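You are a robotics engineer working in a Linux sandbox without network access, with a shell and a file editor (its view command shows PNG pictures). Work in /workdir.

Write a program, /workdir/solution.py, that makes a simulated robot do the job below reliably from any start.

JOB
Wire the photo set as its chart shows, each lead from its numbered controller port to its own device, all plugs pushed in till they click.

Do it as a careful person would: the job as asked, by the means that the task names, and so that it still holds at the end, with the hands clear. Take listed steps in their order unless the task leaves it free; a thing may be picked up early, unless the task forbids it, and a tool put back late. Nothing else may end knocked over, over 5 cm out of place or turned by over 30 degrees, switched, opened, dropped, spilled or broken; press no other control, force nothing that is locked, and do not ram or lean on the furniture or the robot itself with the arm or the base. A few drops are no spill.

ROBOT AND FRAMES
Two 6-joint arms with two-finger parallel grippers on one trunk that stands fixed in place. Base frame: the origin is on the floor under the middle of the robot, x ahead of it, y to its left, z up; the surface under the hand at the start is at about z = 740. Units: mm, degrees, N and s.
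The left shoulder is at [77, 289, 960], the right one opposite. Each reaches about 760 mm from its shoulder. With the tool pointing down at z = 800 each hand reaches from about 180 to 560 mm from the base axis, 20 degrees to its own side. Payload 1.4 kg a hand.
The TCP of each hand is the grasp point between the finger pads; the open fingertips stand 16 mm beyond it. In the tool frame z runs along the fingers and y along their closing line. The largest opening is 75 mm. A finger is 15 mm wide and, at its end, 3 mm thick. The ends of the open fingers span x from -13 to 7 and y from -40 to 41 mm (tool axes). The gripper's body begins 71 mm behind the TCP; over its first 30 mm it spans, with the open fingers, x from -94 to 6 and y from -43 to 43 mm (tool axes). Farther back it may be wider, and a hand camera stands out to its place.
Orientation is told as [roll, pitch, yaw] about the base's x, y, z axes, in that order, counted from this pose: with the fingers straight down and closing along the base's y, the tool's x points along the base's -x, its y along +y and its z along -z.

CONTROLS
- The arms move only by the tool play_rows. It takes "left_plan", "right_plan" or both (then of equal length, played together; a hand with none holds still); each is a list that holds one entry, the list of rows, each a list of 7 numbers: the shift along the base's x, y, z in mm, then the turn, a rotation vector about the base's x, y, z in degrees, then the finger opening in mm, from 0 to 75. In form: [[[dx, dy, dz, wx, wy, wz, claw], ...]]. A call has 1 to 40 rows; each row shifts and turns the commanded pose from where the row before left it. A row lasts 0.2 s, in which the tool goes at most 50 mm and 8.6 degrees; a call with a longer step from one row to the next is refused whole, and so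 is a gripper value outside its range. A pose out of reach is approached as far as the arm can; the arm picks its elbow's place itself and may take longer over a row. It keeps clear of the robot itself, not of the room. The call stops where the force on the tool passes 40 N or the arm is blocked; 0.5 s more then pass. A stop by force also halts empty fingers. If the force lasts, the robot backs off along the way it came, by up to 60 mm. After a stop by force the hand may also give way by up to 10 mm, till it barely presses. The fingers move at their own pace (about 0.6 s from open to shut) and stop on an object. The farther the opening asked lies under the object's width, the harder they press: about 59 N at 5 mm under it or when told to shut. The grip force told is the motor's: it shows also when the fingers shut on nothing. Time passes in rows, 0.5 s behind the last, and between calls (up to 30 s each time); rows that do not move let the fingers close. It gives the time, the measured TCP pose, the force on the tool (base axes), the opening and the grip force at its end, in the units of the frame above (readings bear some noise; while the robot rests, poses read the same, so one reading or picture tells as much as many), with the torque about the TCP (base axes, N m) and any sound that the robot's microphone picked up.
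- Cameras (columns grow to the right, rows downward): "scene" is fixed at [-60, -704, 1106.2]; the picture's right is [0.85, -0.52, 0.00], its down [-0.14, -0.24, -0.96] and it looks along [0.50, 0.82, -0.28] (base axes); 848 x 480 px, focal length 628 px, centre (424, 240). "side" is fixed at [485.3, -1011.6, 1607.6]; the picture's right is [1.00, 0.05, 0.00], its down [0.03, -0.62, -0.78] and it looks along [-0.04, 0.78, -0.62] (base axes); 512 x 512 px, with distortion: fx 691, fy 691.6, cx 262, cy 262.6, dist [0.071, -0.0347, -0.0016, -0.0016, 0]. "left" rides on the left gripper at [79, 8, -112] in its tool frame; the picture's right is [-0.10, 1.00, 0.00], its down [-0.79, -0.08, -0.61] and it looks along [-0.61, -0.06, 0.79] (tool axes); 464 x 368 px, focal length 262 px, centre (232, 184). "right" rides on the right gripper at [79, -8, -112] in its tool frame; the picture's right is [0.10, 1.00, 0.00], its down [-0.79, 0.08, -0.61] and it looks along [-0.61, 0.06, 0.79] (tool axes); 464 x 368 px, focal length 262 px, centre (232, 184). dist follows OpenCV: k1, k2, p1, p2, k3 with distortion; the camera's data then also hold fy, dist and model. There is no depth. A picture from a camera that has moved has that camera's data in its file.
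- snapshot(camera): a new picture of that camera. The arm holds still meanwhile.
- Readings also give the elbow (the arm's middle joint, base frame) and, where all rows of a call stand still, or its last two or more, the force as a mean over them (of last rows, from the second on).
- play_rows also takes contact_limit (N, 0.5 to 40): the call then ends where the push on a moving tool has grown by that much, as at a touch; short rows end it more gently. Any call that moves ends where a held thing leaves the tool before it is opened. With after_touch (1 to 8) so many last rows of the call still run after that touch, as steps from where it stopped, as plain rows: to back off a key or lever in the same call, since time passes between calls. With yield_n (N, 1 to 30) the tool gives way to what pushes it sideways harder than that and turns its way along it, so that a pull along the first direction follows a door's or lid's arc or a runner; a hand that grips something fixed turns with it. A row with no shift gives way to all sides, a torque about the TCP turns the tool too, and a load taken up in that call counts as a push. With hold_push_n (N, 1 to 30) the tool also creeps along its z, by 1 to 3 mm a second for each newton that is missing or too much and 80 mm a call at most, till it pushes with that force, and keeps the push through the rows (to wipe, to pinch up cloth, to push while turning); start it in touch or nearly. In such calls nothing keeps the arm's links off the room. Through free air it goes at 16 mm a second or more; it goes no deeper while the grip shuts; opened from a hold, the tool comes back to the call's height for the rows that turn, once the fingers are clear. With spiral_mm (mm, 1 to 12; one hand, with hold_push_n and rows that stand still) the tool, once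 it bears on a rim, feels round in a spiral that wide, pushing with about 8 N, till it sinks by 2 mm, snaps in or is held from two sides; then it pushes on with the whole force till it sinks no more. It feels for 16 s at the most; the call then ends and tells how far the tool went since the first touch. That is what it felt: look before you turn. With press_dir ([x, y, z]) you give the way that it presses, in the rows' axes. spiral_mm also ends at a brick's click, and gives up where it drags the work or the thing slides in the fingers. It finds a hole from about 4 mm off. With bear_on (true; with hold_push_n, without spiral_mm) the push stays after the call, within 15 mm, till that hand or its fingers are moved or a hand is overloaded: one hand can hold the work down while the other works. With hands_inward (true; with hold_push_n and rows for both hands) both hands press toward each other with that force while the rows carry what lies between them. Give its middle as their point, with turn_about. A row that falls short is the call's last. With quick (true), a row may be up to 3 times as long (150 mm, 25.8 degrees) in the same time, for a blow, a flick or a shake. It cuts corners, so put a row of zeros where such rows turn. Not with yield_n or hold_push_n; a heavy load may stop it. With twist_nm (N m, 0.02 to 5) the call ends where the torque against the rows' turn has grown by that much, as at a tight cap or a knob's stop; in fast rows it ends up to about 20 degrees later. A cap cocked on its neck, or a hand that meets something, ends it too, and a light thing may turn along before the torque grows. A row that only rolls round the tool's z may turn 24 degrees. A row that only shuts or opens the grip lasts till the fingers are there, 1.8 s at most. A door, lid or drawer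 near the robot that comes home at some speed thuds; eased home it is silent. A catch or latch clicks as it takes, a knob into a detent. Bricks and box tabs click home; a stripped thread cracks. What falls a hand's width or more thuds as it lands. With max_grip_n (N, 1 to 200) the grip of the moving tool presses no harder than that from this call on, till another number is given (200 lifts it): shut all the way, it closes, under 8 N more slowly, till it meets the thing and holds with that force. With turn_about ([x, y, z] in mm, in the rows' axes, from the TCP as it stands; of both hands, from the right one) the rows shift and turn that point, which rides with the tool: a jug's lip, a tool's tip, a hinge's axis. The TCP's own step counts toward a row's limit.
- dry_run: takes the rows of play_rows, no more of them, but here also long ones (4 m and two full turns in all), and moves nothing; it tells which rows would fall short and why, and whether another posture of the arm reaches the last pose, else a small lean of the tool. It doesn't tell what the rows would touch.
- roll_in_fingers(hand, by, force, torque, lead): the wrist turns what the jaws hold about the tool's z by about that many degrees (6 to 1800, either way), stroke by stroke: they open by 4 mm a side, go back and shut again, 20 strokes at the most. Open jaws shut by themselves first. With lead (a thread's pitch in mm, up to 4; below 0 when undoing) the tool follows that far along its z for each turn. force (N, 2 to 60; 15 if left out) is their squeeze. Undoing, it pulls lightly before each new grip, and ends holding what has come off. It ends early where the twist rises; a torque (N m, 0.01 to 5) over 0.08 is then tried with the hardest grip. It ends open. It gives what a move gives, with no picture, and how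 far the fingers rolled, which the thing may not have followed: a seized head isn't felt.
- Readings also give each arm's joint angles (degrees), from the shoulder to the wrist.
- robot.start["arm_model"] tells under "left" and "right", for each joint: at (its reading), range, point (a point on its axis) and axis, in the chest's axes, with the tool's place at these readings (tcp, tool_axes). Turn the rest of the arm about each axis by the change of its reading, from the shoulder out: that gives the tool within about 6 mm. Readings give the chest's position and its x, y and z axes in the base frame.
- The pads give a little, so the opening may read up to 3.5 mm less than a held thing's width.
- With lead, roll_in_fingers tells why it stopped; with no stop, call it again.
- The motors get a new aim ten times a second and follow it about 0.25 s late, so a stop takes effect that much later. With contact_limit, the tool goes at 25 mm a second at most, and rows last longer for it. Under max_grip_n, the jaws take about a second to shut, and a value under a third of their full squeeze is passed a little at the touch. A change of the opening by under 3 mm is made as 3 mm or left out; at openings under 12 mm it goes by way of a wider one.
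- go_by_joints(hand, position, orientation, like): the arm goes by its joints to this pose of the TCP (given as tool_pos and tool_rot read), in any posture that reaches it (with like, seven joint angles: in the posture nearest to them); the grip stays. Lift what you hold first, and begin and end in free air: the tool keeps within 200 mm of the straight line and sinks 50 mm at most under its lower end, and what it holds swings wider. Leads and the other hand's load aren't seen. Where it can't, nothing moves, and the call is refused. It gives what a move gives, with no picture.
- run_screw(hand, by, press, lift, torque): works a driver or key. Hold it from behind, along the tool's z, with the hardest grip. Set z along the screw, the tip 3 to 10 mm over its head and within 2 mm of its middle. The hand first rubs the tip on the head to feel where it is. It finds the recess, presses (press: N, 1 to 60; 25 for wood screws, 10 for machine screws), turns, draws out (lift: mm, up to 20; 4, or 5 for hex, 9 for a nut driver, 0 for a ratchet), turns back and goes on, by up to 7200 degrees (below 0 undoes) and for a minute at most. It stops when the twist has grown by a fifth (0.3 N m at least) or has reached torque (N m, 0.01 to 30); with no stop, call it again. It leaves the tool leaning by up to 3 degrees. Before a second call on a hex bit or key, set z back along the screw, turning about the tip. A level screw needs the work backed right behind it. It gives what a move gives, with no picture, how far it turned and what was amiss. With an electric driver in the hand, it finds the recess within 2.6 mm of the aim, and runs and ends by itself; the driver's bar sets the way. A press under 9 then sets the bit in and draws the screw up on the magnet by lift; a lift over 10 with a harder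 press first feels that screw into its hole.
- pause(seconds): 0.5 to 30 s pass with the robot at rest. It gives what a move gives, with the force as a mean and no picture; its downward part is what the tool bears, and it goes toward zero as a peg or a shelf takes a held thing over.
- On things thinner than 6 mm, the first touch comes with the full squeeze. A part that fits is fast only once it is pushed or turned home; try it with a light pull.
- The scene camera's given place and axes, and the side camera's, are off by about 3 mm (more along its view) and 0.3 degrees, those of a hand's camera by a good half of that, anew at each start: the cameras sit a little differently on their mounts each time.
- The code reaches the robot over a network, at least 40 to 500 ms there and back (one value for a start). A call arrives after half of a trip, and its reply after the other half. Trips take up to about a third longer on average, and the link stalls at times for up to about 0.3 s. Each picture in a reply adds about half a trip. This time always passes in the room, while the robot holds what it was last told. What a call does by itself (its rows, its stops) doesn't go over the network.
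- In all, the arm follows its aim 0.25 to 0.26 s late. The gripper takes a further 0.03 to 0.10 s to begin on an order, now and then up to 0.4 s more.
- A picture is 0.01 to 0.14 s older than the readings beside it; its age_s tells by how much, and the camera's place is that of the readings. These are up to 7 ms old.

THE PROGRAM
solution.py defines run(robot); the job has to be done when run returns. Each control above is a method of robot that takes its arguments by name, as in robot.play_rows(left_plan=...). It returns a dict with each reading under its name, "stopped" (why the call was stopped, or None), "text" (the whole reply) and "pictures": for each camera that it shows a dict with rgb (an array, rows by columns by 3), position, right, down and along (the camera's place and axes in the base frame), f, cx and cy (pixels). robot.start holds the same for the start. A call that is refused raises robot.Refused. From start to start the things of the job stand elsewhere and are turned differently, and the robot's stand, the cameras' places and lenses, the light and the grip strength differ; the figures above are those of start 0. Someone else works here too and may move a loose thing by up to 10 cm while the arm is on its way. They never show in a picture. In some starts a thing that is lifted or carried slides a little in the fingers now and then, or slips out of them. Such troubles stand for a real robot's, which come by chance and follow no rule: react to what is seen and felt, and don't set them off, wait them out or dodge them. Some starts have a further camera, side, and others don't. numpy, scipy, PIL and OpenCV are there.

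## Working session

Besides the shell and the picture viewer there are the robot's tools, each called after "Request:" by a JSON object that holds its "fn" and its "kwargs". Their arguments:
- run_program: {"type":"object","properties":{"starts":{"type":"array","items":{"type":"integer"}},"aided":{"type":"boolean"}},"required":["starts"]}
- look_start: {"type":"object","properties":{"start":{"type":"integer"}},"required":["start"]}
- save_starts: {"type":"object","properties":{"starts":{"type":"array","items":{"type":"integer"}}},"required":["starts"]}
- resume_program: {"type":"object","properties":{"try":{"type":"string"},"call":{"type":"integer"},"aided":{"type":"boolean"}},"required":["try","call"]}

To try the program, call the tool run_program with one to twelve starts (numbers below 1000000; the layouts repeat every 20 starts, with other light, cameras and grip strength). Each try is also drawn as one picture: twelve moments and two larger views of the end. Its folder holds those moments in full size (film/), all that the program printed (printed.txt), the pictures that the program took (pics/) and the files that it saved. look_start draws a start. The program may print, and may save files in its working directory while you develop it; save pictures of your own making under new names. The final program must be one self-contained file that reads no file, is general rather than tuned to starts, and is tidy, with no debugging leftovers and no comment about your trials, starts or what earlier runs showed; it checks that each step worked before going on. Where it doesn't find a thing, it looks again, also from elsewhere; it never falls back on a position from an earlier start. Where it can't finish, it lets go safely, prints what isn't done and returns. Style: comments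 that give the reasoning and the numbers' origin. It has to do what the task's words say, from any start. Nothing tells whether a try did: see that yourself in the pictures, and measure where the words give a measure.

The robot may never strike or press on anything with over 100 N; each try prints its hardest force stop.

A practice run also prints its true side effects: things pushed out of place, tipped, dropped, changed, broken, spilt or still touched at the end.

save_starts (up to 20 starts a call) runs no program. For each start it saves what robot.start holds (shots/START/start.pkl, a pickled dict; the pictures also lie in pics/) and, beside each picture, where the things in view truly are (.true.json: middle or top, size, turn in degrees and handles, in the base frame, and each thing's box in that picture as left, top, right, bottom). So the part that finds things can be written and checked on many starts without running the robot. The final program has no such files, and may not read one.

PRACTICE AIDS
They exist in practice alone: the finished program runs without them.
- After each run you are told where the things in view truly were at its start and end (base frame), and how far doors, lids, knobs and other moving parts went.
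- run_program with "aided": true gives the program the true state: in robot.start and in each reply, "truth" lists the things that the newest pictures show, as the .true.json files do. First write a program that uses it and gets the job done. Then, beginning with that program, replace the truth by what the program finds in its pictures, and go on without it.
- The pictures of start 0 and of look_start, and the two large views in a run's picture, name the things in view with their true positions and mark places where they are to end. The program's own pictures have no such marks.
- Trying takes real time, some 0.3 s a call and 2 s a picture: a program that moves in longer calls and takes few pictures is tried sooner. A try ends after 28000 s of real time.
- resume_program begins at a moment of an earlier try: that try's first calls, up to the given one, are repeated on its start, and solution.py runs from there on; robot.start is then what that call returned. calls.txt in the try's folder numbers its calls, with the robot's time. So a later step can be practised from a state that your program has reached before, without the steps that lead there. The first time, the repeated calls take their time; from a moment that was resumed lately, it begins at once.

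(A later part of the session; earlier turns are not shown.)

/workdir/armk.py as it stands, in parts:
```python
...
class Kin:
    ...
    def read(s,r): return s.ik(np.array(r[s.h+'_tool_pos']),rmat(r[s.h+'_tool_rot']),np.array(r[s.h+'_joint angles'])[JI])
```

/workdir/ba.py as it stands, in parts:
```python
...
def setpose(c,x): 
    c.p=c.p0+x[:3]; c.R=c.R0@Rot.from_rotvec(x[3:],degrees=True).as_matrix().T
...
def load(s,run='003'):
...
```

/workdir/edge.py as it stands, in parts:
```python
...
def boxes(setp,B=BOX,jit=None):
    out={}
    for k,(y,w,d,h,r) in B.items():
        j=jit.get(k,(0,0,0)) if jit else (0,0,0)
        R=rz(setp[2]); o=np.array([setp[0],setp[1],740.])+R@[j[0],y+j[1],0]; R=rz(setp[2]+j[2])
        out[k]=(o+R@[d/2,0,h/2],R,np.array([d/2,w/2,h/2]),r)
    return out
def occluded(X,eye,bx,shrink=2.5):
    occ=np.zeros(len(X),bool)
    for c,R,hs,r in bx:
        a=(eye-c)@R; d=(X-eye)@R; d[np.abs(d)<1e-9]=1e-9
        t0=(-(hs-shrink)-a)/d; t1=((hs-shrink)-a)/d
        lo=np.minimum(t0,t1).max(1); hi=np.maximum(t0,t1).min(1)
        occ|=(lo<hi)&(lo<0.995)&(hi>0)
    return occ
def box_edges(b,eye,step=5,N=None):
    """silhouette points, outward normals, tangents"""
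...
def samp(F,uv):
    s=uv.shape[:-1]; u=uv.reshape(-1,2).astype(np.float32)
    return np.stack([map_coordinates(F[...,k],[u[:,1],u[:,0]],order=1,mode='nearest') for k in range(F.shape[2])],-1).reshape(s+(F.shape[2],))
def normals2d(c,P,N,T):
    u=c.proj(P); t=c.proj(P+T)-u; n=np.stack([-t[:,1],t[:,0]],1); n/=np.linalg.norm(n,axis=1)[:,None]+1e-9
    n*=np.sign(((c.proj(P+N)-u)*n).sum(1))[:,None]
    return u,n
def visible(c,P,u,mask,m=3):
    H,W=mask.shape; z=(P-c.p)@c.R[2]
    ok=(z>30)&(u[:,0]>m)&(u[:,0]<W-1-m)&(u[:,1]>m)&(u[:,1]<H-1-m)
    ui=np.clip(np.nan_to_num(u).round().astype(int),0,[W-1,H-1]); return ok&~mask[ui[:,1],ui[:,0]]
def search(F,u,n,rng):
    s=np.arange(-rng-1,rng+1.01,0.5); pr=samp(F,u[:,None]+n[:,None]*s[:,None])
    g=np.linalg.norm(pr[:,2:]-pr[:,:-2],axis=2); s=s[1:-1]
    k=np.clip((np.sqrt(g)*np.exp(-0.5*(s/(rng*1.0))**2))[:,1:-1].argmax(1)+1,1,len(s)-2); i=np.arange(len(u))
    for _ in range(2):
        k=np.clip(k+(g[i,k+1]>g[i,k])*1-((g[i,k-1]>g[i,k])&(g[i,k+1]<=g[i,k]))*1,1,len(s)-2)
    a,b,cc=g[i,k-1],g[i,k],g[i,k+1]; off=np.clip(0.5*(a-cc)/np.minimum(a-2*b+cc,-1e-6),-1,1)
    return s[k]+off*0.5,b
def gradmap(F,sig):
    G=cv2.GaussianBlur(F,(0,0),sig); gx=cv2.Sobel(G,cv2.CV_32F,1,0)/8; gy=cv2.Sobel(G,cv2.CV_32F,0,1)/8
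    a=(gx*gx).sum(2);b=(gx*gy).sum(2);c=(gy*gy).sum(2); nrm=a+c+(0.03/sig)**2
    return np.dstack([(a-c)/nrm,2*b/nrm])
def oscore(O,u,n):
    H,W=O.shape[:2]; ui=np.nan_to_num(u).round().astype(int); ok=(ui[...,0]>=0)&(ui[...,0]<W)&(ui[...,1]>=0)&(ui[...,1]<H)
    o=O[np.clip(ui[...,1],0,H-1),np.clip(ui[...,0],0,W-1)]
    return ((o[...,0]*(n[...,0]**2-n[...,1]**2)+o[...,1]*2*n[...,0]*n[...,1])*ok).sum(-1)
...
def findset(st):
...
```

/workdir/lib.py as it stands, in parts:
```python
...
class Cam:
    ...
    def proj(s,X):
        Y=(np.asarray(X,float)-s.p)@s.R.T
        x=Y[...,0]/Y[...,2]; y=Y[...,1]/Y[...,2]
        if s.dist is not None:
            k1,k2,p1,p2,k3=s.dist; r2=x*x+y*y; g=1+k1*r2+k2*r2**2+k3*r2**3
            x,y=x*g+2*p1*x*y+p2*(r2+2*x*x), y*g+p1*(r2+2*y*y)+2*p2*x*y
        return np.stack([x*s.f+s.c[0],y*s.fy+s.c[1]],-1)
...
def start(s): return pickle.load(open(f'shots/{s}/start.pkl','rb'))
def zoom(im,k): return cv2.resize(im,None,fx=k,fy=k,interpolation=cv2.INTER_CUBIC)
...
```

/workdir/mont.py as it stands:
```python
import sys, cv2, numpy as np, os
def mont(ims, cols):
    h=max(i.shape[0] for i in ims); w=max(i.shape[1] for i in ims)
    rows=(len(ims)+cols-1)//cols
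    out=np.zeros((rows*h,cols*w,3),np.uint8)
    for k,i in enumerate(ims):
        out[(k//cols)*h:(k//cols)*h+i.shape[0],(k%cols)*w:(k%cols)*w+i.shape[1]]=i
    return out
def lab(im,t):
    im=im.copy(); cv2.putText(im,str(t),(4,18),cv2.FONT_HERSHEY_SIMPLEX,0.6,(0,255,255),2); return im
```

View /workdir/runs/010_start6/film.png

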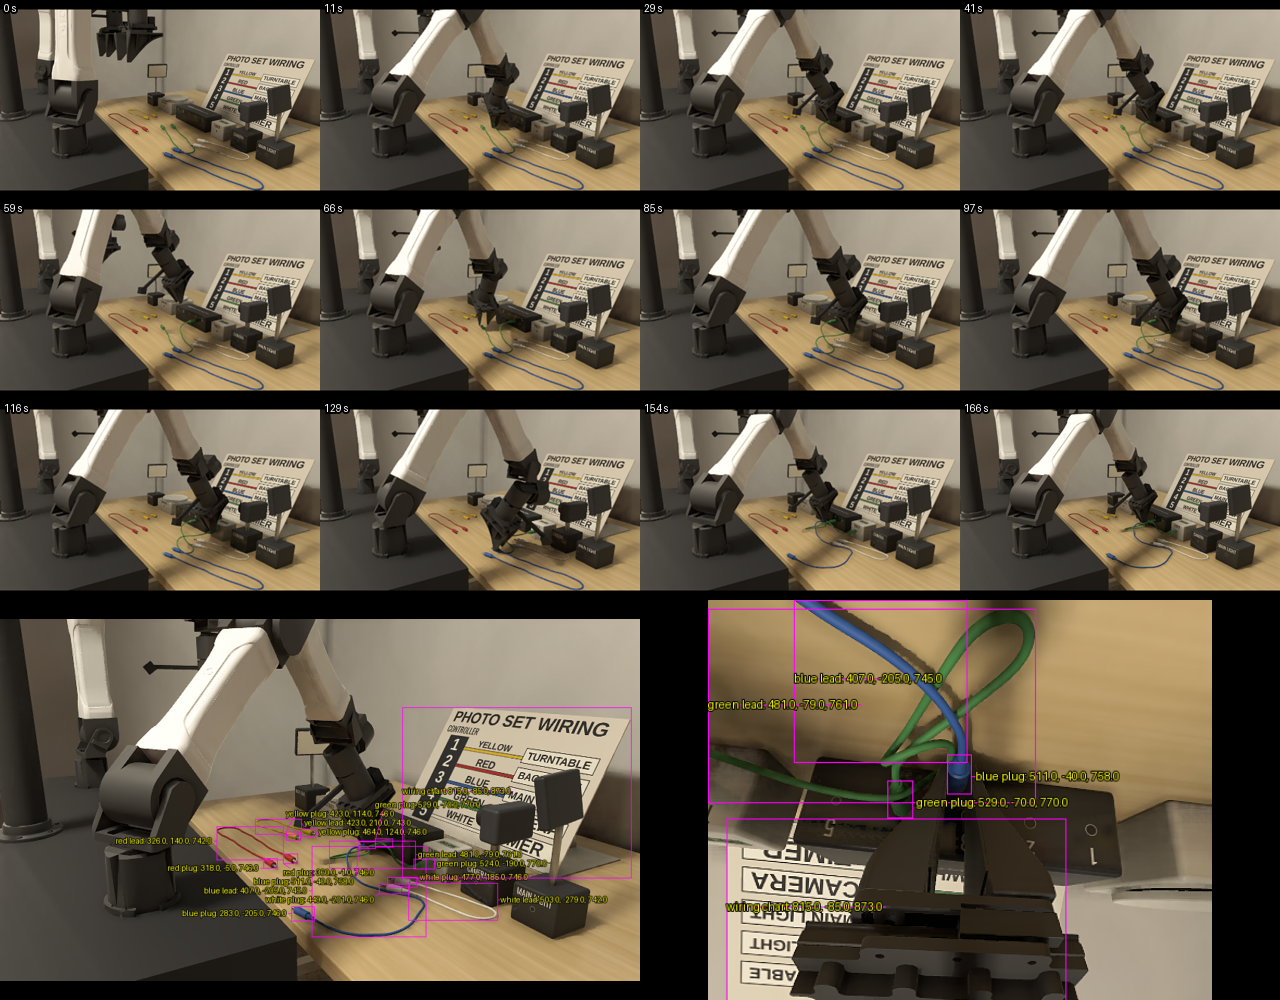

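```bash
cd /workdir
python - <<'E'
from lib import *
ims=[]
for s in range(20):
    st=start(s); im=st['pictures']['side']['rgb'][...,::-1]; ims.append(lab(np.ascontiguousarray(im[110:400,130:400]),s))
cv2.imwrite('view/a.png',mont(ims,5))
ims=[]
for s in range(20):
    st=start(s); im=st['pictures']['right']['rgb'][::-1,::-1,::-1]; ims.append(lab(cv2.resize(np.ascontiguousarray(im),None,fx=.6,fy=.6,interpolation=cv2.INTER_AREA),s))
cv2.imwrite('view/b.png',mont(ims,5))
E
```

```text
(no output)
```

View /workdir/view/a.png

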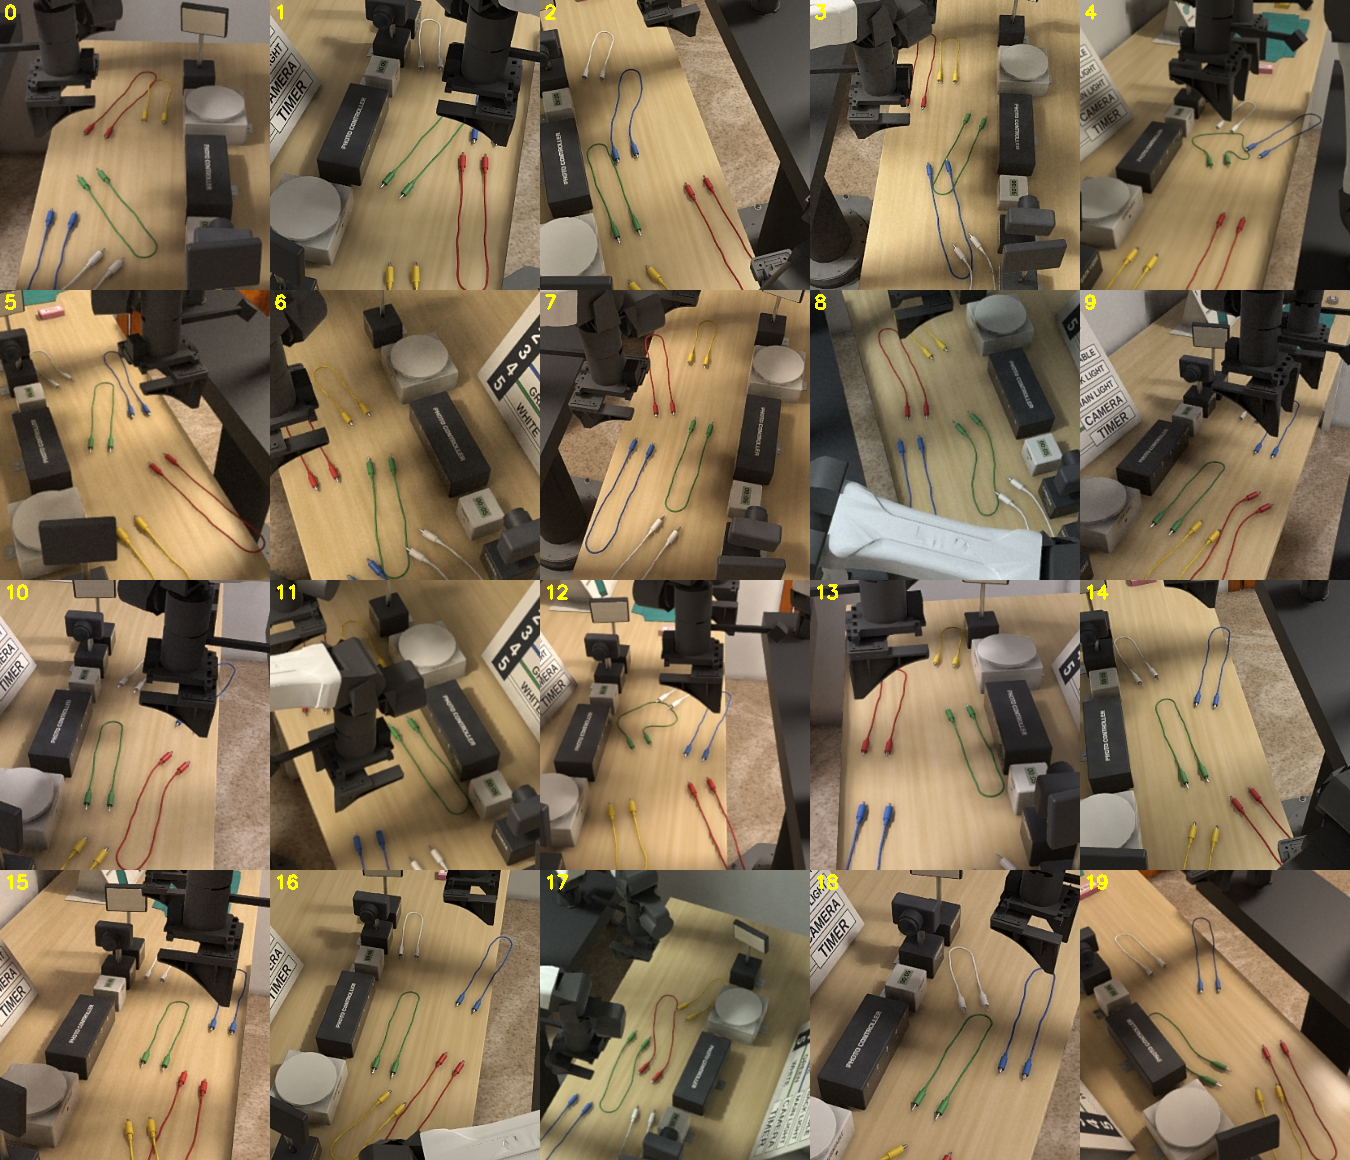

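View /workdir/view/b.png

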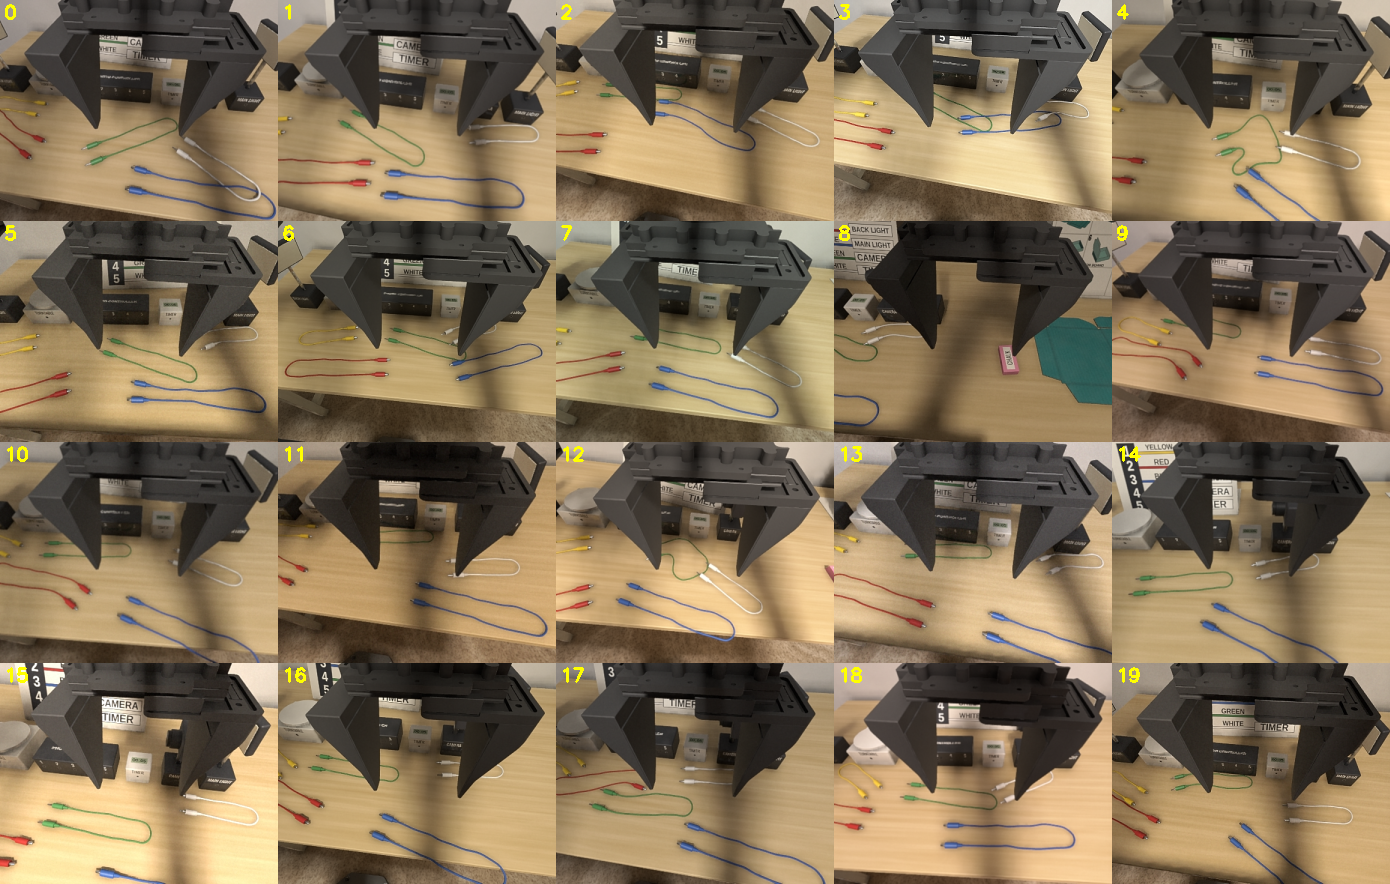

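```bash
cd /workdir; cat > geo.py <<'E'
from kin import *
def cams_of(s):
    D,cams,plugs=load(s); b=pickle.load(open(f'ba{s}.pkl','rb'))
    for c,x in zip(cams,b['x']): c.x=x; setpose(c,x)
    return D,cams,plugs,b
if __name__=='__main__':
  rows=[]
  for s in (6,3,11,12):
    D,cams,plugs,b=cams_of(s); bx=boxes(b['setp'],b['B'],b['jit']); o=bx['ctl'][0]-bx['ctl'][1][:,0]*bx['ctl'][2][0]
    print(s,o.round(1))
    for k in bx:
        c,R,hs,_=bx[k]; f=c-R[:,0]*hs[0]; print('  ',k,(f-o)[:2].round(1),(2*hs).round(1))
    Y,Z=np.meshgrid(np.arange(400,-410,-.25),np.arange(800,738,-.25)); X=np.dstack([Y*0+o[0],Y+o[1],Z]); acc=0;ws=0
    for c in cams[2:]:
        u=c.proj(X).astype(np.float32); z=(X-c.p)@c.R[2]; d=X-c.p; r=np.linalg.norm(d,axis=2)
        ok=cv2.remap((~c.mask).astype(np.float32),u[...,0],u[...,1],cv2.INTER_NEAREST)*(z>20)
        w=ok*(np.clip(d[...,0],0,None)/r*(200/r))**6; acc=acc+cv2.remap(c.rgb.astype(np.float32),u[...,0],u[...,1],cv2.INTER_CUBIC)*w[...,None]; ws=ws+w
    im=(acc/(ws[...,None]+1e-12)).clip(0,255).astype(np.uint8)[...,::-1]
    g=cv2.cvtColor(im,cv2.COLOR_BGR2GRAY).astype(np.float32); out=[]
    for y,rr in[(348.5,3.4),(202.5,3.4),(80,3.4),(40,3.4),(0,3.4),(-40,2.6),(-80,2.6),(-161,2.6),(-257,2.6),(-357.5,3.4)]:
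        yy,xx=np.mgrid[-24:25,-24:25]; T=np.exp(-.5*((np.hypot(xx,yy)/4-rr)/.6)**2).astype(np.float32)
        cx=int((400-y)*4); cy=int((800-769)*4); W=g[cy-44:cy+45,cx-44:cx+45]; m=cv2.matchTemplate(W,T,cv2.TM_CCOEFF_NORMED); j,i=np.unravel_index(m.argmax(),m.shape); out.append((y-(i-20)/4,769-(j-20)/4,round(float(m.max()),2)))
    print(out)
    rows.append(np.concatenate([im[:,int((400-y)*4)-70:int((400-y)*4)+70] for y in(348.5,202.5,80,40,0,-40,-80,-161,-257,-357.5)],1))
  cv2.imwrite('view/a.png',gam(np.concatenate(rows),0.6))
E
python geo.py
```

```text
6 [541.5 -29.9 768.4]
   back [  0.6 349.3] [69.2 68.8 56.6]
   turn [  1.6 204.3] [123.6 129.6  54.9]
   ctl [0. 0.] [ 78.2 199.4  56.8]
   timer [   0.6 -160.9] [57.9 62.3 55.2]
   cam [  -0.3 -256.6] [68.8 65.  56.4]
   main [  -0.1 -357. ] [68.4 69.1 56.5]
[(np.float64(347.0), np.float64(769.0), 0.64), (np.float64(206.5), np.float64(764.0), 0.23), (np.float64(79.75), np.float64(769.25), 0.82), (np.float64(39.5), np.float64(769.25), 0.85), (np.float64(-0.5), np.float64(769.25), 0.9), (np.float64(-40.5), np.float64(769.0), 0.92), (np.float64(-80.5), np.float64(768.75), 0.89), (np.float64(-165.0), np.float64(764.25), 0.26), (np.float64(-256.5), np.float64(769.0), 0.93), (np.float64(-357.25), np.float64(769.0), 0.89)]
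3 [541.8  70.  768.2]
   back [  0.4 348.3] [67.7 67.7 56.3]
   turn [  0.6 201.7] [123.1 126.1  55. ]
   ctl [0. 0.] [ 77.9 199.7  56.4]
   timer [  -0.6 -160.8] [58.7 61.8 55.4]
   cam [   0.1 -256.3] [68.1 64.9 56.6]
   main [   0.3 -356.6] [67.7 68.8 56.6]
[(np.float64(348.5), np.float64(769.25), 0.7), (np.float64(207.5), np.float64(774.0), 0.19), (np.float64(81.0), np.float64(769.0), 0.88), (np.float64(41.0), np.float64(769.0), 0.54), (np.float64(-0.5), np.float64(769.0), 0.8), (np.float64(-40.5), np.float64(769.0), 0.95), (np.float64(-80.25), np.float64(769.0), 0.94), (np.float64(-166.0), np.float64(765.25), 0.22), (np.float64(-256.25), np.float64(769.0), 0.91), (np.float64(-356.5), np.float64(769.0), 0.82)]
11 [ 541.8 -128.5  768.5]
   back [  0.5 349.3] [68.  69.6 56.3]
   turn [  1.  203.6] [124.1 128.2  55. ]
   ctl [0. 0.] [ 77.9 200.4  57. ]
   timer [  -0.6 -161.9] [60.  62.  55.5]
   cam [   0.3 -258.1] [67.9 65.4 56.8]
   main [   0.5 -359.4] [67.8 69.1 56.8]
[(np.float64(348.5), np.float64(768.25), 0.74), (np.float64(207.5), np.float64(765.0), 0.2), (np.float64(76.5), np.float64(772.5), 0.67), (np.float64(41.5), np.float64(768.75), 0.7), (np.float64(0.5), np.float64(769.0), 0.69), (np.float64(-41.0), np.float64(769.25), 0.89), (np.float64(-81.25), np.float64(769.25), 0.89), (np.float64(-166.0), np.float64(764.5), 0.2), (np.float64(-258.25), np.float64(769.25), 0.98), (np.float64(-359.75), np.float64(769.25), 0.92)]
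12 [541.6  69.4 768.2]
   back [  0.7 348.5] [67.8 68.4 56.7]
   turn [  1.2 202. ] [122.7 126.5  55.3]
   ctl [0. 0.] [ 77.9 199.7  56.4]
   timer [  -0.1 -161.3] [57.8 62.9 55.5]
   cam [  -0.4 -256.9] [68.3 65.  56.4]
   main [  -0.5 -357.8] [68.  68.6 56.5]
[(np.float64(348.5), np.float64(769.25), 0.68), (np.float64(207.5), np.float64(774.0), 0.19), (np.float64(81.0), np.float64(769.25), 0.87), (np.float64(40.75), np.float64(769.25), 0.75), (np.float64(0.0), np.float64(769.0), 0.87), (np.float64(-40.5), np.float64(769.0), 0.89), (np.float64(-80.75), np.float64(769.0), 0.97), (np.float64(-157.75), np.float64(774.0), 0.22), (np.float64(-257.5), np.float64(768.75), 0.63), (np.float64(-358.5), np.float64(769.0), 0.71)]
```

View /workdir/view/a.png

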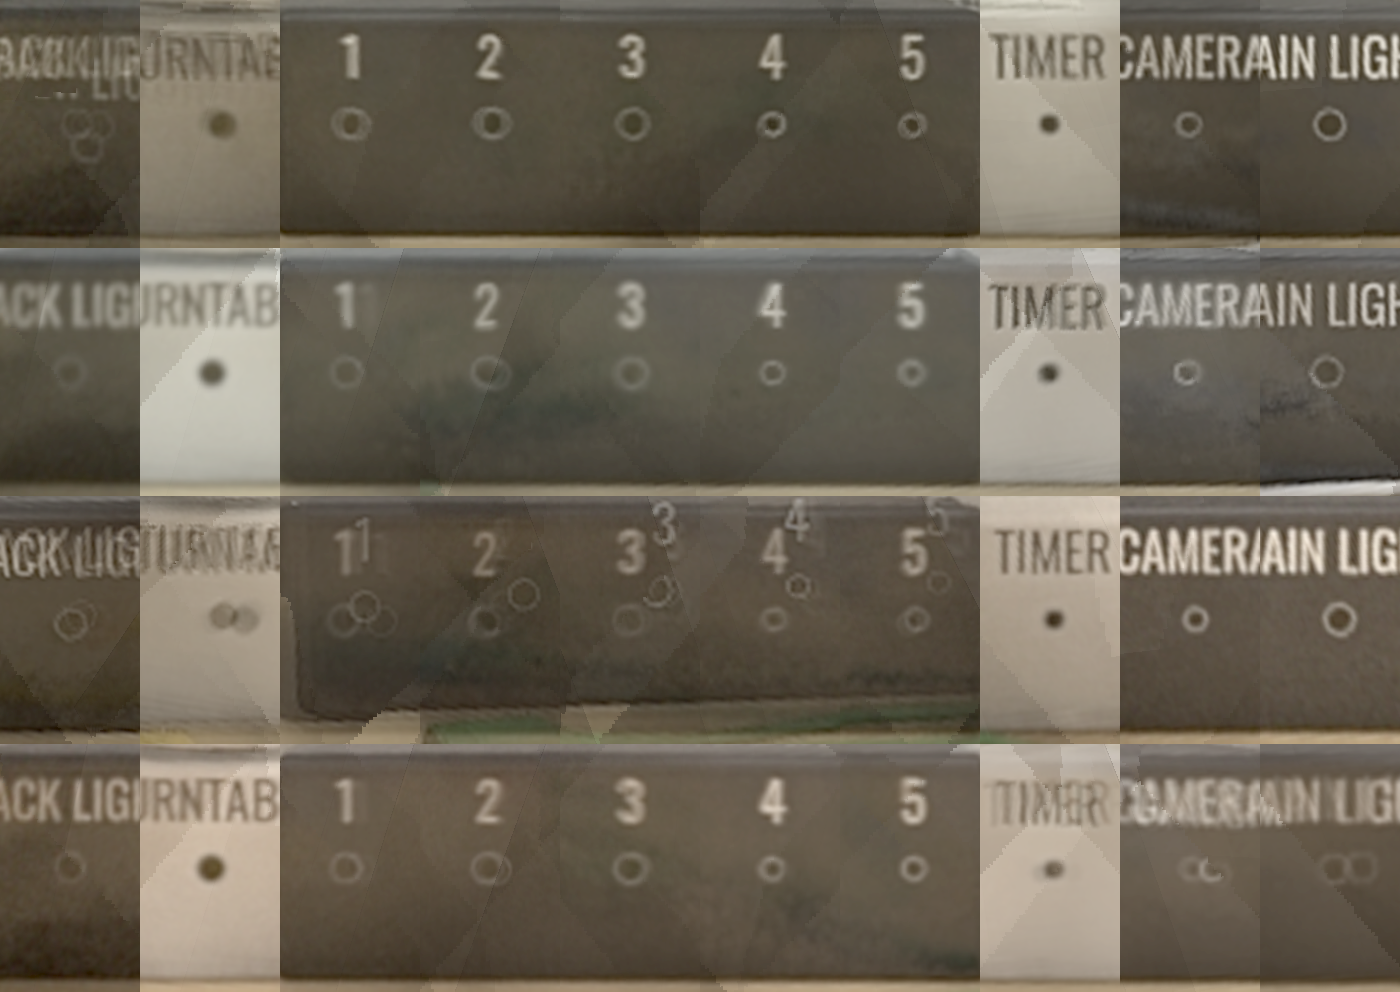

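```bash
cd /workdir; cat > an8.py <<'E'
from geo import *
import itertools
def wire(im,c,V,col,k):
    u=(c.proj(V)+.5)*k-.5
    if ((V-c.p)@c.R[2]).min()<20: return
    for i,j in itertools.combinations(range(8),2):
        if bin(i^j).count('1')==1: cv2.line(im,tuple(u[i].round().astype(int).tolist()),tuple(u[j].round().astype(int).tolist()),col,1,cv2.LINE_AA)
def box(lo,hi,roll=0):
    lo,hi=np.array(lo,float),np.array(hi,float); V=np.array(list(itertools.product(*zip(lo,hi)))); m=(lo+hi)/2
    return (V-m)@Rot.from_euler('x',roll,degrees=True).as_matrix().T+m
OB=[box([-12,348.5-8,148],[80,348.5+8,210],15),box([-12,-357.5-8,148],[80,-357.5+8,210],-15),box([-3,-257-16,97],[75,-257+16,149]),box([17,-257+16,104],[55,-257+45,142]),box([6,202.5-58,55],[120,202.5+58,70])]
ims=[]
for s in (6,3,11,12):
    D,cams,plugs,b=cams_of(s); bx=boxes(b['setp'],b['B'],b['jit']); o=bx['ctl'][0]-bx['ctl'][1][:,0]*bx['ctl'][2][0]; o[2]=740
    for ci,c in enumerate(cams):
        for tgt in([34,-310,130],[34,330,140]):
            X=o+tgt; u=c.proj(X); z=(X-c.p)@c.R[2]; H,W=c.rgb.shape[:2]
            if z>100 and 40<u[0]<W-40 and 40<u[1]<H-40 and not c.mask[int(u[1]),int(u[0])]:
                k=2.2*z/c.f; im=gam(zoom(c.rgb[...,::-1],k),.7)
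                for V in OB: wire(im,c,V+o,(0,0,255),k)
                im=cv2.getRectSubPix(im,(340,340),tuple(u*k)); ims.append(lab(im,f'{s} {ci}'))
print(len(ims)); cv2.imwrite('view/a.png',mont(ims[::max(1,len(ims)//12)][:12],4))
E
python an8.py
```

```text
44
```

View /workdir/view/a.png

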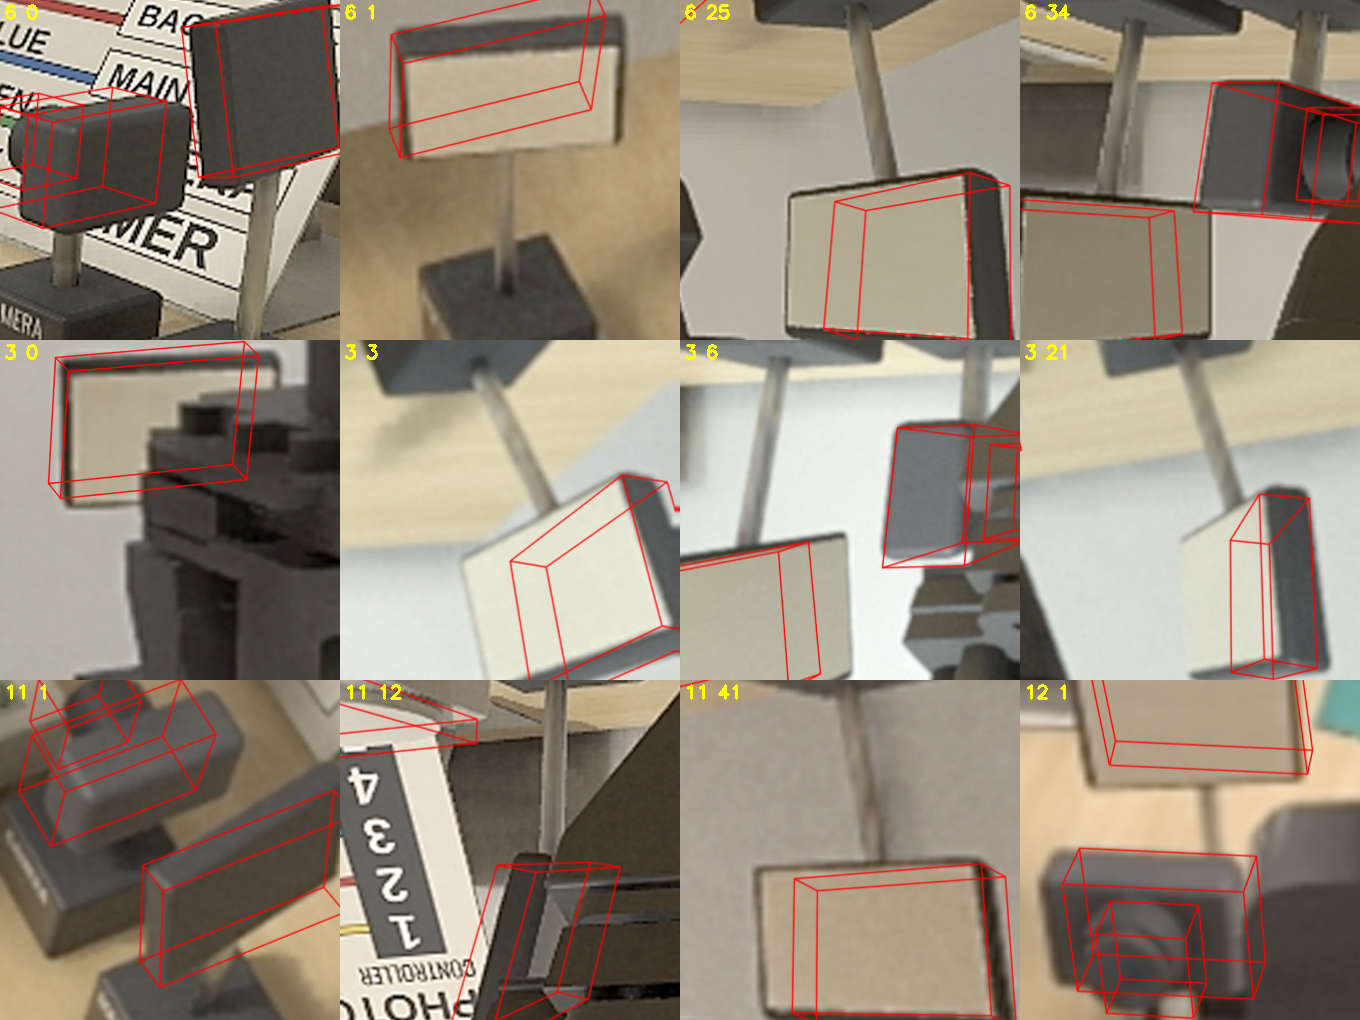

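```bash
cd /workdir; cat > an9.py <<'E'
from geo import *
import itertools
from scipy.optimize import minimize
exec(open('an8.py').read().split('OB=')[0].split('import itertools')[1])
C=[]
for s in (6,3,11,12):
    D,cams,plugs,b=cams_of(s); bx=boxes(b['setp'],b['B'],b['jit']); o=bx['ctl'][0]-bx['ctl'][1][:,0]*bx['ctl'][2][0]; o[2]=740
    for c in cams: c.p=c.p-o; C.append(c)
def mk(x): return (x[:3],Rot.from_euler('xyz',x[6:9],degrees=True).as_matrix(),np.abs(x[3:6])/2,2.0)
ims=[]
for name,x0 in(('back',[34,348.5,179,92,14,64,10,0,0]),('main',[34,-357.5,179,92,14,64,-10,0,0]),('cam',[36,-257,123,78,32,52,0,0,0])):
    x=np.array(x0,float); cs=[]
    for c in C:
        u=c.proj(x[:3]); z=(x[:3]-c.p)@c.R[2]; H,W=c.rgb.shape[:2]
        if z>100 and 10<u[0]<W-10 and 10<u[1]<H-10 and not c.mask[int(u[1]),int(u[0])]: cs.append(c)
    for c in cs: c.O=gradmap(c.F,2.0); c.O[c.mask]=0
    def sc(x):
        t=0
        for c in cs:
            P,N,T=box_edges(mk(x),c.p,8); u,n=normals2d(c,P,N,T); t+=oscore(c.O,u,n)/len(u)
        return t
    x=max((x+[0,0,0,0,0,0,r,0,a] for a in range(-25,26,5) for r in range(-20,21,5)),key=sc)
    for rng in(8,8,6,6,5,4,4,3,3,2,2):
        b=mk(x); M=[]
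        for c in cs:
            P,N,T=box_edges(b,c.p); u,n=normals2d(c,P,N,T); ok=visible(c,P,u,c.mask)
            if ok.sum()<3: continue
            d,g=search(c.F,u[ok],n[ok],rng); M.append((c,(P[ok]-b[0])@b[1]/b[2],u[ok]+n[ok]*d[:,None],n[ok],np.clip(g/.12,0,1)))
        def res(y):
            b=mk(y); return np.r_[np.concatenate([w*((c.proj((L*b[2])@b[1].T+b[0])-m)*n).sum(1) for c,L,m,n,w in M]),(y-x)*.3]
        x=least_squares(res,x,loss='cauchy',f_scale=rng/4).x
    print(name,len(cs),x)
    b=mk(x); V=(np.array(list(itertools.product(*zip(-b[2],b[2]))))@b[1].T+b[0])
    for c in cs[::max(1,len(cs)//4)][:4]:
        u=c.proj(x[:3]); z=(x[:3]-c.p)@c.R[2]; k=2.2*z/c.f; im=gam(zoom(c.rgb[...,::-1],k),.7); wire(im,c,V,(0,0,255),k); ims.append(cv2.getRectSubPix(im,(300,260),tuple(u*k)))
cv2.imwrite('view/a.png',mont(ims,4))
E
python an9.py
```

```text
back 24 [ 38.4 339.9 177.6  98.6  14.   68.   12.2   0.4 -15.8]
main 24 [  38.  -349.6  177.4   97.6   15.1   67.9  -11.8    0.4   10.1]
cam 35 [  46.3 -264.5  120.1   81.7   31.    52.9    0.1    0.6    0.1]
```

View /workdir/view/a.png

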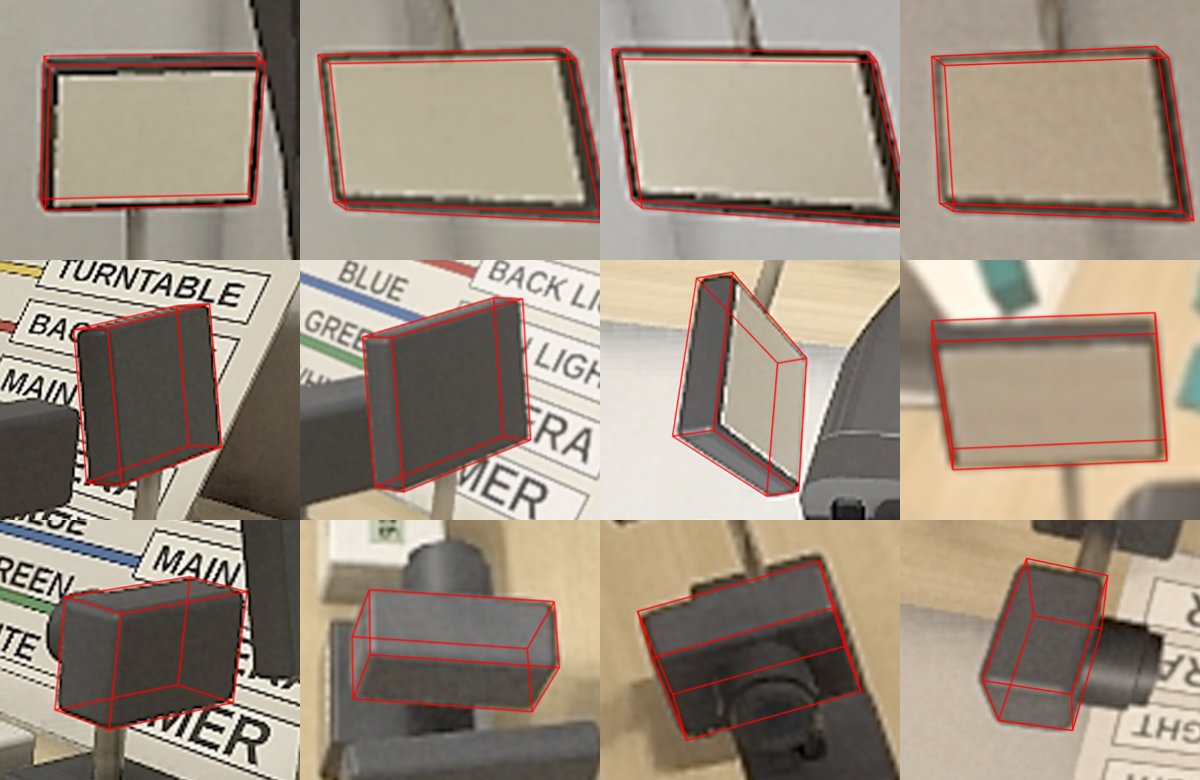

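```bash
cd /workdir
python - <<'E'
from edge import *
L={}
for s in range(20):
    st=start(s); b=findset(st); P={}
    for f in glob.glob(f'shots/{s}/pics/*.true.json'):
        J=json.load(open(f)); J=J if isinstance(J,list) else J.get('things',J)
        for t in J:
            if t['name'].endswith('plug'): P[(t['name'],tuple(t['centre']))]=t
    sx=492 if b[1]<517 else 542; sy=min((-130,-80,-30,20,70),key=lambda v:abs(v-b[2]))
    L[s]=dict(o=(sx,sy),plugs=list(P.values()))
    print(s,np.round(b[1:3]),len(P),[(t['name'][0],int(t['centre'][0]-sx),int(t['centre'][1]-sy),int((t['yaw']+270)%360-180)) for t in sorted(P.values(),key=lambda t:t['name'])])
pickle.dump(L,open('lay.pkl','wb'))
m=start(0)['arm_model']['right']; print(m['range'],m['at'],m['point'],m['tcp'])
E
python - <<'E'
from lib import *
D=pickle.load(open('/workdir/grip6.pkl','rb')); print(type(D), D.keys() if hasattr(D,'keys') else len(D))
E
```

```text
0 [542. -26.] 10 [('b', -243, -91, 87), ('b', -201, -96, 81), ('g', -194, 6, 122), ('g', -158, 28, 122), ('r', -198, 173, -114), ('r', -156, 163, -106), ('w', -152, -184, 58), ('w', -118, -203, 57), ('y', -83, 225, -96), ('y', -41, 221, -94)]
1 [491. -29.] 10 [('b', -224, -75, 96), ('b', -183, -71, 96), ('g', -85, 90, 70), ('g', -46, 75, 70), ('r', -213, -6, -81), ('r', -172, 0, -81), ('w', -77, -251, 106), ('w', -36, -239, 106), ('y', -139, 244, -74), ('y', -98, 256, -74)]
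2 [539. -23.] 10 [('b', -111, -21, 93), ('b', -69, -18, 93), ('g', -76, 159, 97), ('g', -34, 164, 97), ('r', -238, 102, -81), ('r', -197, 109, -81), ('w', -83, -258, 70), ('w', -44, -272, 70), ('y', -86, 263, -63), ('y', -48, 283, -63)]
3 [539.  76.] 10 [('b', -159, -102, 102), ('b', -115, -89, 105), ('g', -76, 57, 71), ('g', -36, 43, 71), ('r', -231, 97, -93), ('r', -189, 95, -93), ('w', -80, -292, 129), ('w', -47, -266, 129), ('y', -155, 186, -90), ('y', -113, 186, -90)]
4 [488.  19.] 10 [('b', -206, -108, 61), ('b', -170, -128, 61), ('g', -129, -59, 115), ('g', -91, -41, 115), ('r', -209, 137, -92), ('r', -167, 136, -92), ('w', -108, -195, 79), ('w', -67, -203, 79), ('y', -77, 276, -98), ('y', -36, 270, -98)]
5 [494.  25.] 10 [('b', -218, -78, 92), ('b', -183, -83, 80), ('g', -106, 5, 71), ('g', -66, -8, 71), ('r', -210, 88, -71), ('r', -171, 102, -71), ('w', -78, -256, 115), ('w', -40, -238, 115), ('y', -97, 221, -74), ('y', -57, 233, -74)]
6 [548. -20.] 10 [('b', -211, -192, 111), ('b', -172, -177, 111), ('g', -114, 15, 79), ('g', -73, 7, 79), ('r', -224, 25, -85), ('r', -182, 29, -85), ('w', -100, -179, 124), ('w', -65, -155, 124), ('y', -119, 144, -77), ('y', -78, 154, -77)]
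7 [542.  76.] 10 [('b', -236, -63, 82), ('b', -195, -69, 82), ('g', -113, 21, 85), ('g', -72, 17, 85), ('r', -210, 45, -71), ('r', -170, 59, -71), ('w', -139, -238, 66), ('w', -100, -256, 66), ('y', -159, 226, -91), ('y', -117, 226, -91)]
8 [503.  58.] 10 [('b', -242, -50, 85), ('b', -200, -53, 85), ('g', -110, -39, 112), ('g', -71, -24, 112), ('r', -208, 35, -102), ('r', -167, 26, -102), ('w', -73, -222, 124), ('w', -38, -198, 124), ('y', -122, 181, -70), ('y', -82, 195, -70)]
9 [542.  73.] 10 [('b', -206, -139, 89), ('b', -164, -140, 89), ('g', -86, 162, 83), ('g', -45, 157, 83), ('r', -234, 49, -126), ('r', -200, 25, -126), ('w', -129, -258, 88), ('w', -87, -260, 88), ('y', -164, 159, -105), ('y', -123, 148, -105)]
10 [542. -35.] 10 [('b', -235, -83, 71), ('b', -195, -97, 71), ('g', -86, 146, 94), ('g', -45, 149, 94), ('r', -211, 44, -122), ('r', -175, 22, -122), ('w', -90, -198, 69), ('w', -50, -213, 69), ('y', -91, 264, -112), ('y', -53, 248, -112)]
11 [ 542. -125.] 10 [('b', -228, -145, 82), ('b', -187, -151, 82), ('g', -74, 58, 98), ('g', -32, 64, 98), ('r', -217, 189, -108), ('r', -178, 176, -108), ('w', -150, -228, 100), ('w', -108, -221, 100), ('y', -68, 232, -89), ('y', -26, 233, -89)]
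12 [545.  79.] 10 [('b', -231, -1, 76), ('b', -190, -12, 76), ('g', -97, -41, 117), ('g', -59, -21, 117), ('r', -245, 89, -67), ('r', -207, 106, -67), ('w', -146, -184, 55), ('w', -111, -208, 55), ('y', -91, 163, -72), ('y', -52, 176, -72)]
13 [494.  64.] 10 [('b', -240, -159, 79), ('b', -199, -167, 79), ('g', -72, 73, 98), ('g', -31, 79, 98), ('r', -233, -2, -101), ('r', -192, -10, -101), ('w', -69, -305, 120), ('w', -33, -284, 120), ('y', -77, 267, -107), ('y', -36, 255, -107)]
14 [545. -26.] 10 [('b', -208, -88, 69), ('b', -169, -103, 69), ('g', -143, 96, 98), ('g', -101, 102, 98), ('r', -229, 167, -69), ('r', -190, 182, -69), ('w', -84, -203, 108), ('w', -45, -190, 108), ('y', -134, 238, -113), ('y', -95, 221, -113)]
15 [494. -41.] 10 [('b', -252, -126, 87), ('b', -210, -128, 87), ('g', -135, 19, 87), ('g', -93, 16, 87), ('r', -215, 69, -90), ('r', -174, 54, -96), ('w', -71, -292, 86), ('w', -29, -294, 86), ('y', -142, 184, -70), ('y', -107, 197, -70)]
16 [548. -62.] 10 [('b', -247, -102, 75), ('b', -206, -113, 75), ('g', -96, 108, 87), ('g', -54, 106, 87), ('r', -231, 76, -110), ('r', -192, 62, -110), ('w', -75, -242, 96), ('w', -33, -237, 96), ('y', -126, 201, -120), ('y', -90, 180, -120)]
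17 [539. -20.] 10 [('b', -229, -178, 80), ('b', -188, -185, 80), ('g', -173, 48, 80), ('g', -132, 41, 80), ('r', -107, -30, -104), ('r', -66, -41, -104), ('w', -74, -154, 96), ('w', -32, -150, 96), ('y', -88, 185, -124), ('y', -53, 162, -124)]
18 [ 548. -122.] 10 [('b', -227, -68, 92), ('b', -185, -67, 92), ('g', -118, 56, 84), ('g', -76, 52, 84), ('r', -197, 157, -99), ('r', -155, 150, -99), ('w', -113, -196, 119), ('w', -76, -175, 119), ('y', -111, 182, -127), ('y', -77, 157, -127)]
19 [494. -71.] 10 [('b', -203, -73, 60), ('b', -166, -94, 60), ('g', -74, 118, 116), ('g', -36, 136, 116), ('r', -213, 159, -108), ('r', -173, 147, -108), ('w', -131, -211, 96), ('w', -89, -207, 96), ('y', -133, 237, -113), ('y', -95, 221, -113)]
[[-148.0, 173.0], [-88.0, 118.0], [0.0, 0.0], [2.0, 175.0], [-88.0, 88.0], [2.0, 178.0], [-118.0, 118.0]] [29.71, 13.13, 0.0, 90.64, 76.1, 89.3, 28.88] [[60.0, -300.0, -40.9], [77.4, -290.1, 0.0], [77.4, -290.1, 0.0], [129.4, -260.4, 257.1], [348.5, -135.3, 257.1], [383.0, -115.7, 183.2], [348.5, -134.9, 147.8]] [304.0, -133.9, 17.0]
<class 'dict'> dict_keys(['start', 'log'])
```

```bash
cd /workdir; cat > an10.py <<'E'
from geo import *
S={}
ims=[]
for s in (6,3,11,12):
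    D,cams,plugs,b=cams_of(s)
    for c in cams[2:]:
        l=np.log(cv2.GaussianBlur(c.rgb.astype(np.float32),(0,0),.7)+4); f=np.dstack([l[...,0]-l[...,1],l[...,2]-l[...,1],l[...,1]])
        X=np.stack(np.meshgrid(np.arange(320,520,10.),np.arange(-450,450,10.),[740.]),-1).reshape(-1,3); u=c.proj(X); ok=visible(c,X,u,c.mask)
        if ok.sum()<50: continue
        t=samp(f,u[ok]); ref=np.median(t,0); S.setdefault('ref',[]).append(ref); S.setdefault('table',[]).extend(t-ref)
        for p in plugs:
            X=np.array([p['centre']],float); u=c.proj(X)
            if visible(c,X,u,c.mask,20)[0] and not occluded(X,c.p,boxes(b['setp'],b['B'],b['jit']).values())[0]:
                S.setdefault(p['name'],[]).append(samp(f,u)[0]-ref); d=np.linalg.norm(X-c.p)
                if d<190 and abs(c.ray(u)[0]@[np.cos(np.radians(p['yaw']+90)),np.sin(np.radians(p['yaw']+90)),0])<.45:
                    a=np.radians(p['yaw']+90); A,B=np.meshgrid(np.arange(-40,32,.2),np.arange(-14,14,.2)); Y=X[0]+A[...,None]*[np.cos(a),np.sin(a),0]+B[...,None]*[np.sin(a),-np.cos(a),0]; Y[...,2]=745.75
                    uu=c.proj(Y).astype(np.float32); im=cv2.remap(c.rgb,uu[...,0],uu[...,1],cv2.INTER_CUBIC)[...,::-1].copy()
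                    for k in range(0,360,25): cv2.line(im,(k,0),(k,8 if k%50 else 16),(0,0,0))
                    ims.append((d,p['name'],im))
np.set_printoptions(precision=2)
for k,v in S.items(): print(k,len(v)); print(np.percentile(v,[3,15,50,85,97],axis=0).T.round(2).tolist())
ims.sort(key=lambda t:t[0]); out=[];n={}
for d,k,im in ims:
    n[k]=n.get(k,0)+1
    if n[k]<=3: out.append(im)
cv2.imwrite('view/a.png',mont(out,3))
E
python an10.py
```

```text
ref 160
[[0.07, 0.12, 0.16, 0.2, 0.21], [-0.4, -0.39, -0.35, -0.28, -0.26], [4.76, 4.87, 5.03, 5.25, 5.33]]
table 93702
[[-0.2, -0.02, 0.0, 0.02, 0.05], [-0.21, -0.03, 0.0, 0.03, 0.17], [-0.74, -0.3, 0.0, 0.14, 0.23]]
yellow plug 130
[[-0.08, -0.01, 0.03, 0.05, 0.12], [-0.96, -0.87, -0.69, -0.53, -0.28], [-0.84, -0.08, 0.13, 0.27, 0.35]]
green plug 174
[[-0.63, -0.61, -0.53, -0.46, -0.41], [-0.29, -0.23, -0.17, -0.07, -0.03], [-1.23, -0.49, -0.16, 0.01, 0.15]]
red plug 81
[[0.47, 0.64, 0.86, 0.95, 1.01], [0.02, 0.16, 0.2, 0.24, 0.26], [-1.54, -1.17, -0.89, -0.62, -0.3]]
white plug 113
[[-0.2, -0.18, -0.11, -0.07, -0.02], [0.14, 0.21, 0.27, 0.3, 0.34], [-0.52, -0.1, 0.3, 0.43, 0.51]]
blue plug 86
[[-0.52, -0.48, -0.41, -0.33, -0.22], [0.53, 0.63, 0.7, 0.75, 0.79], [-1.29, -0.89, -0.39, -0.12, 0.01]]
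```

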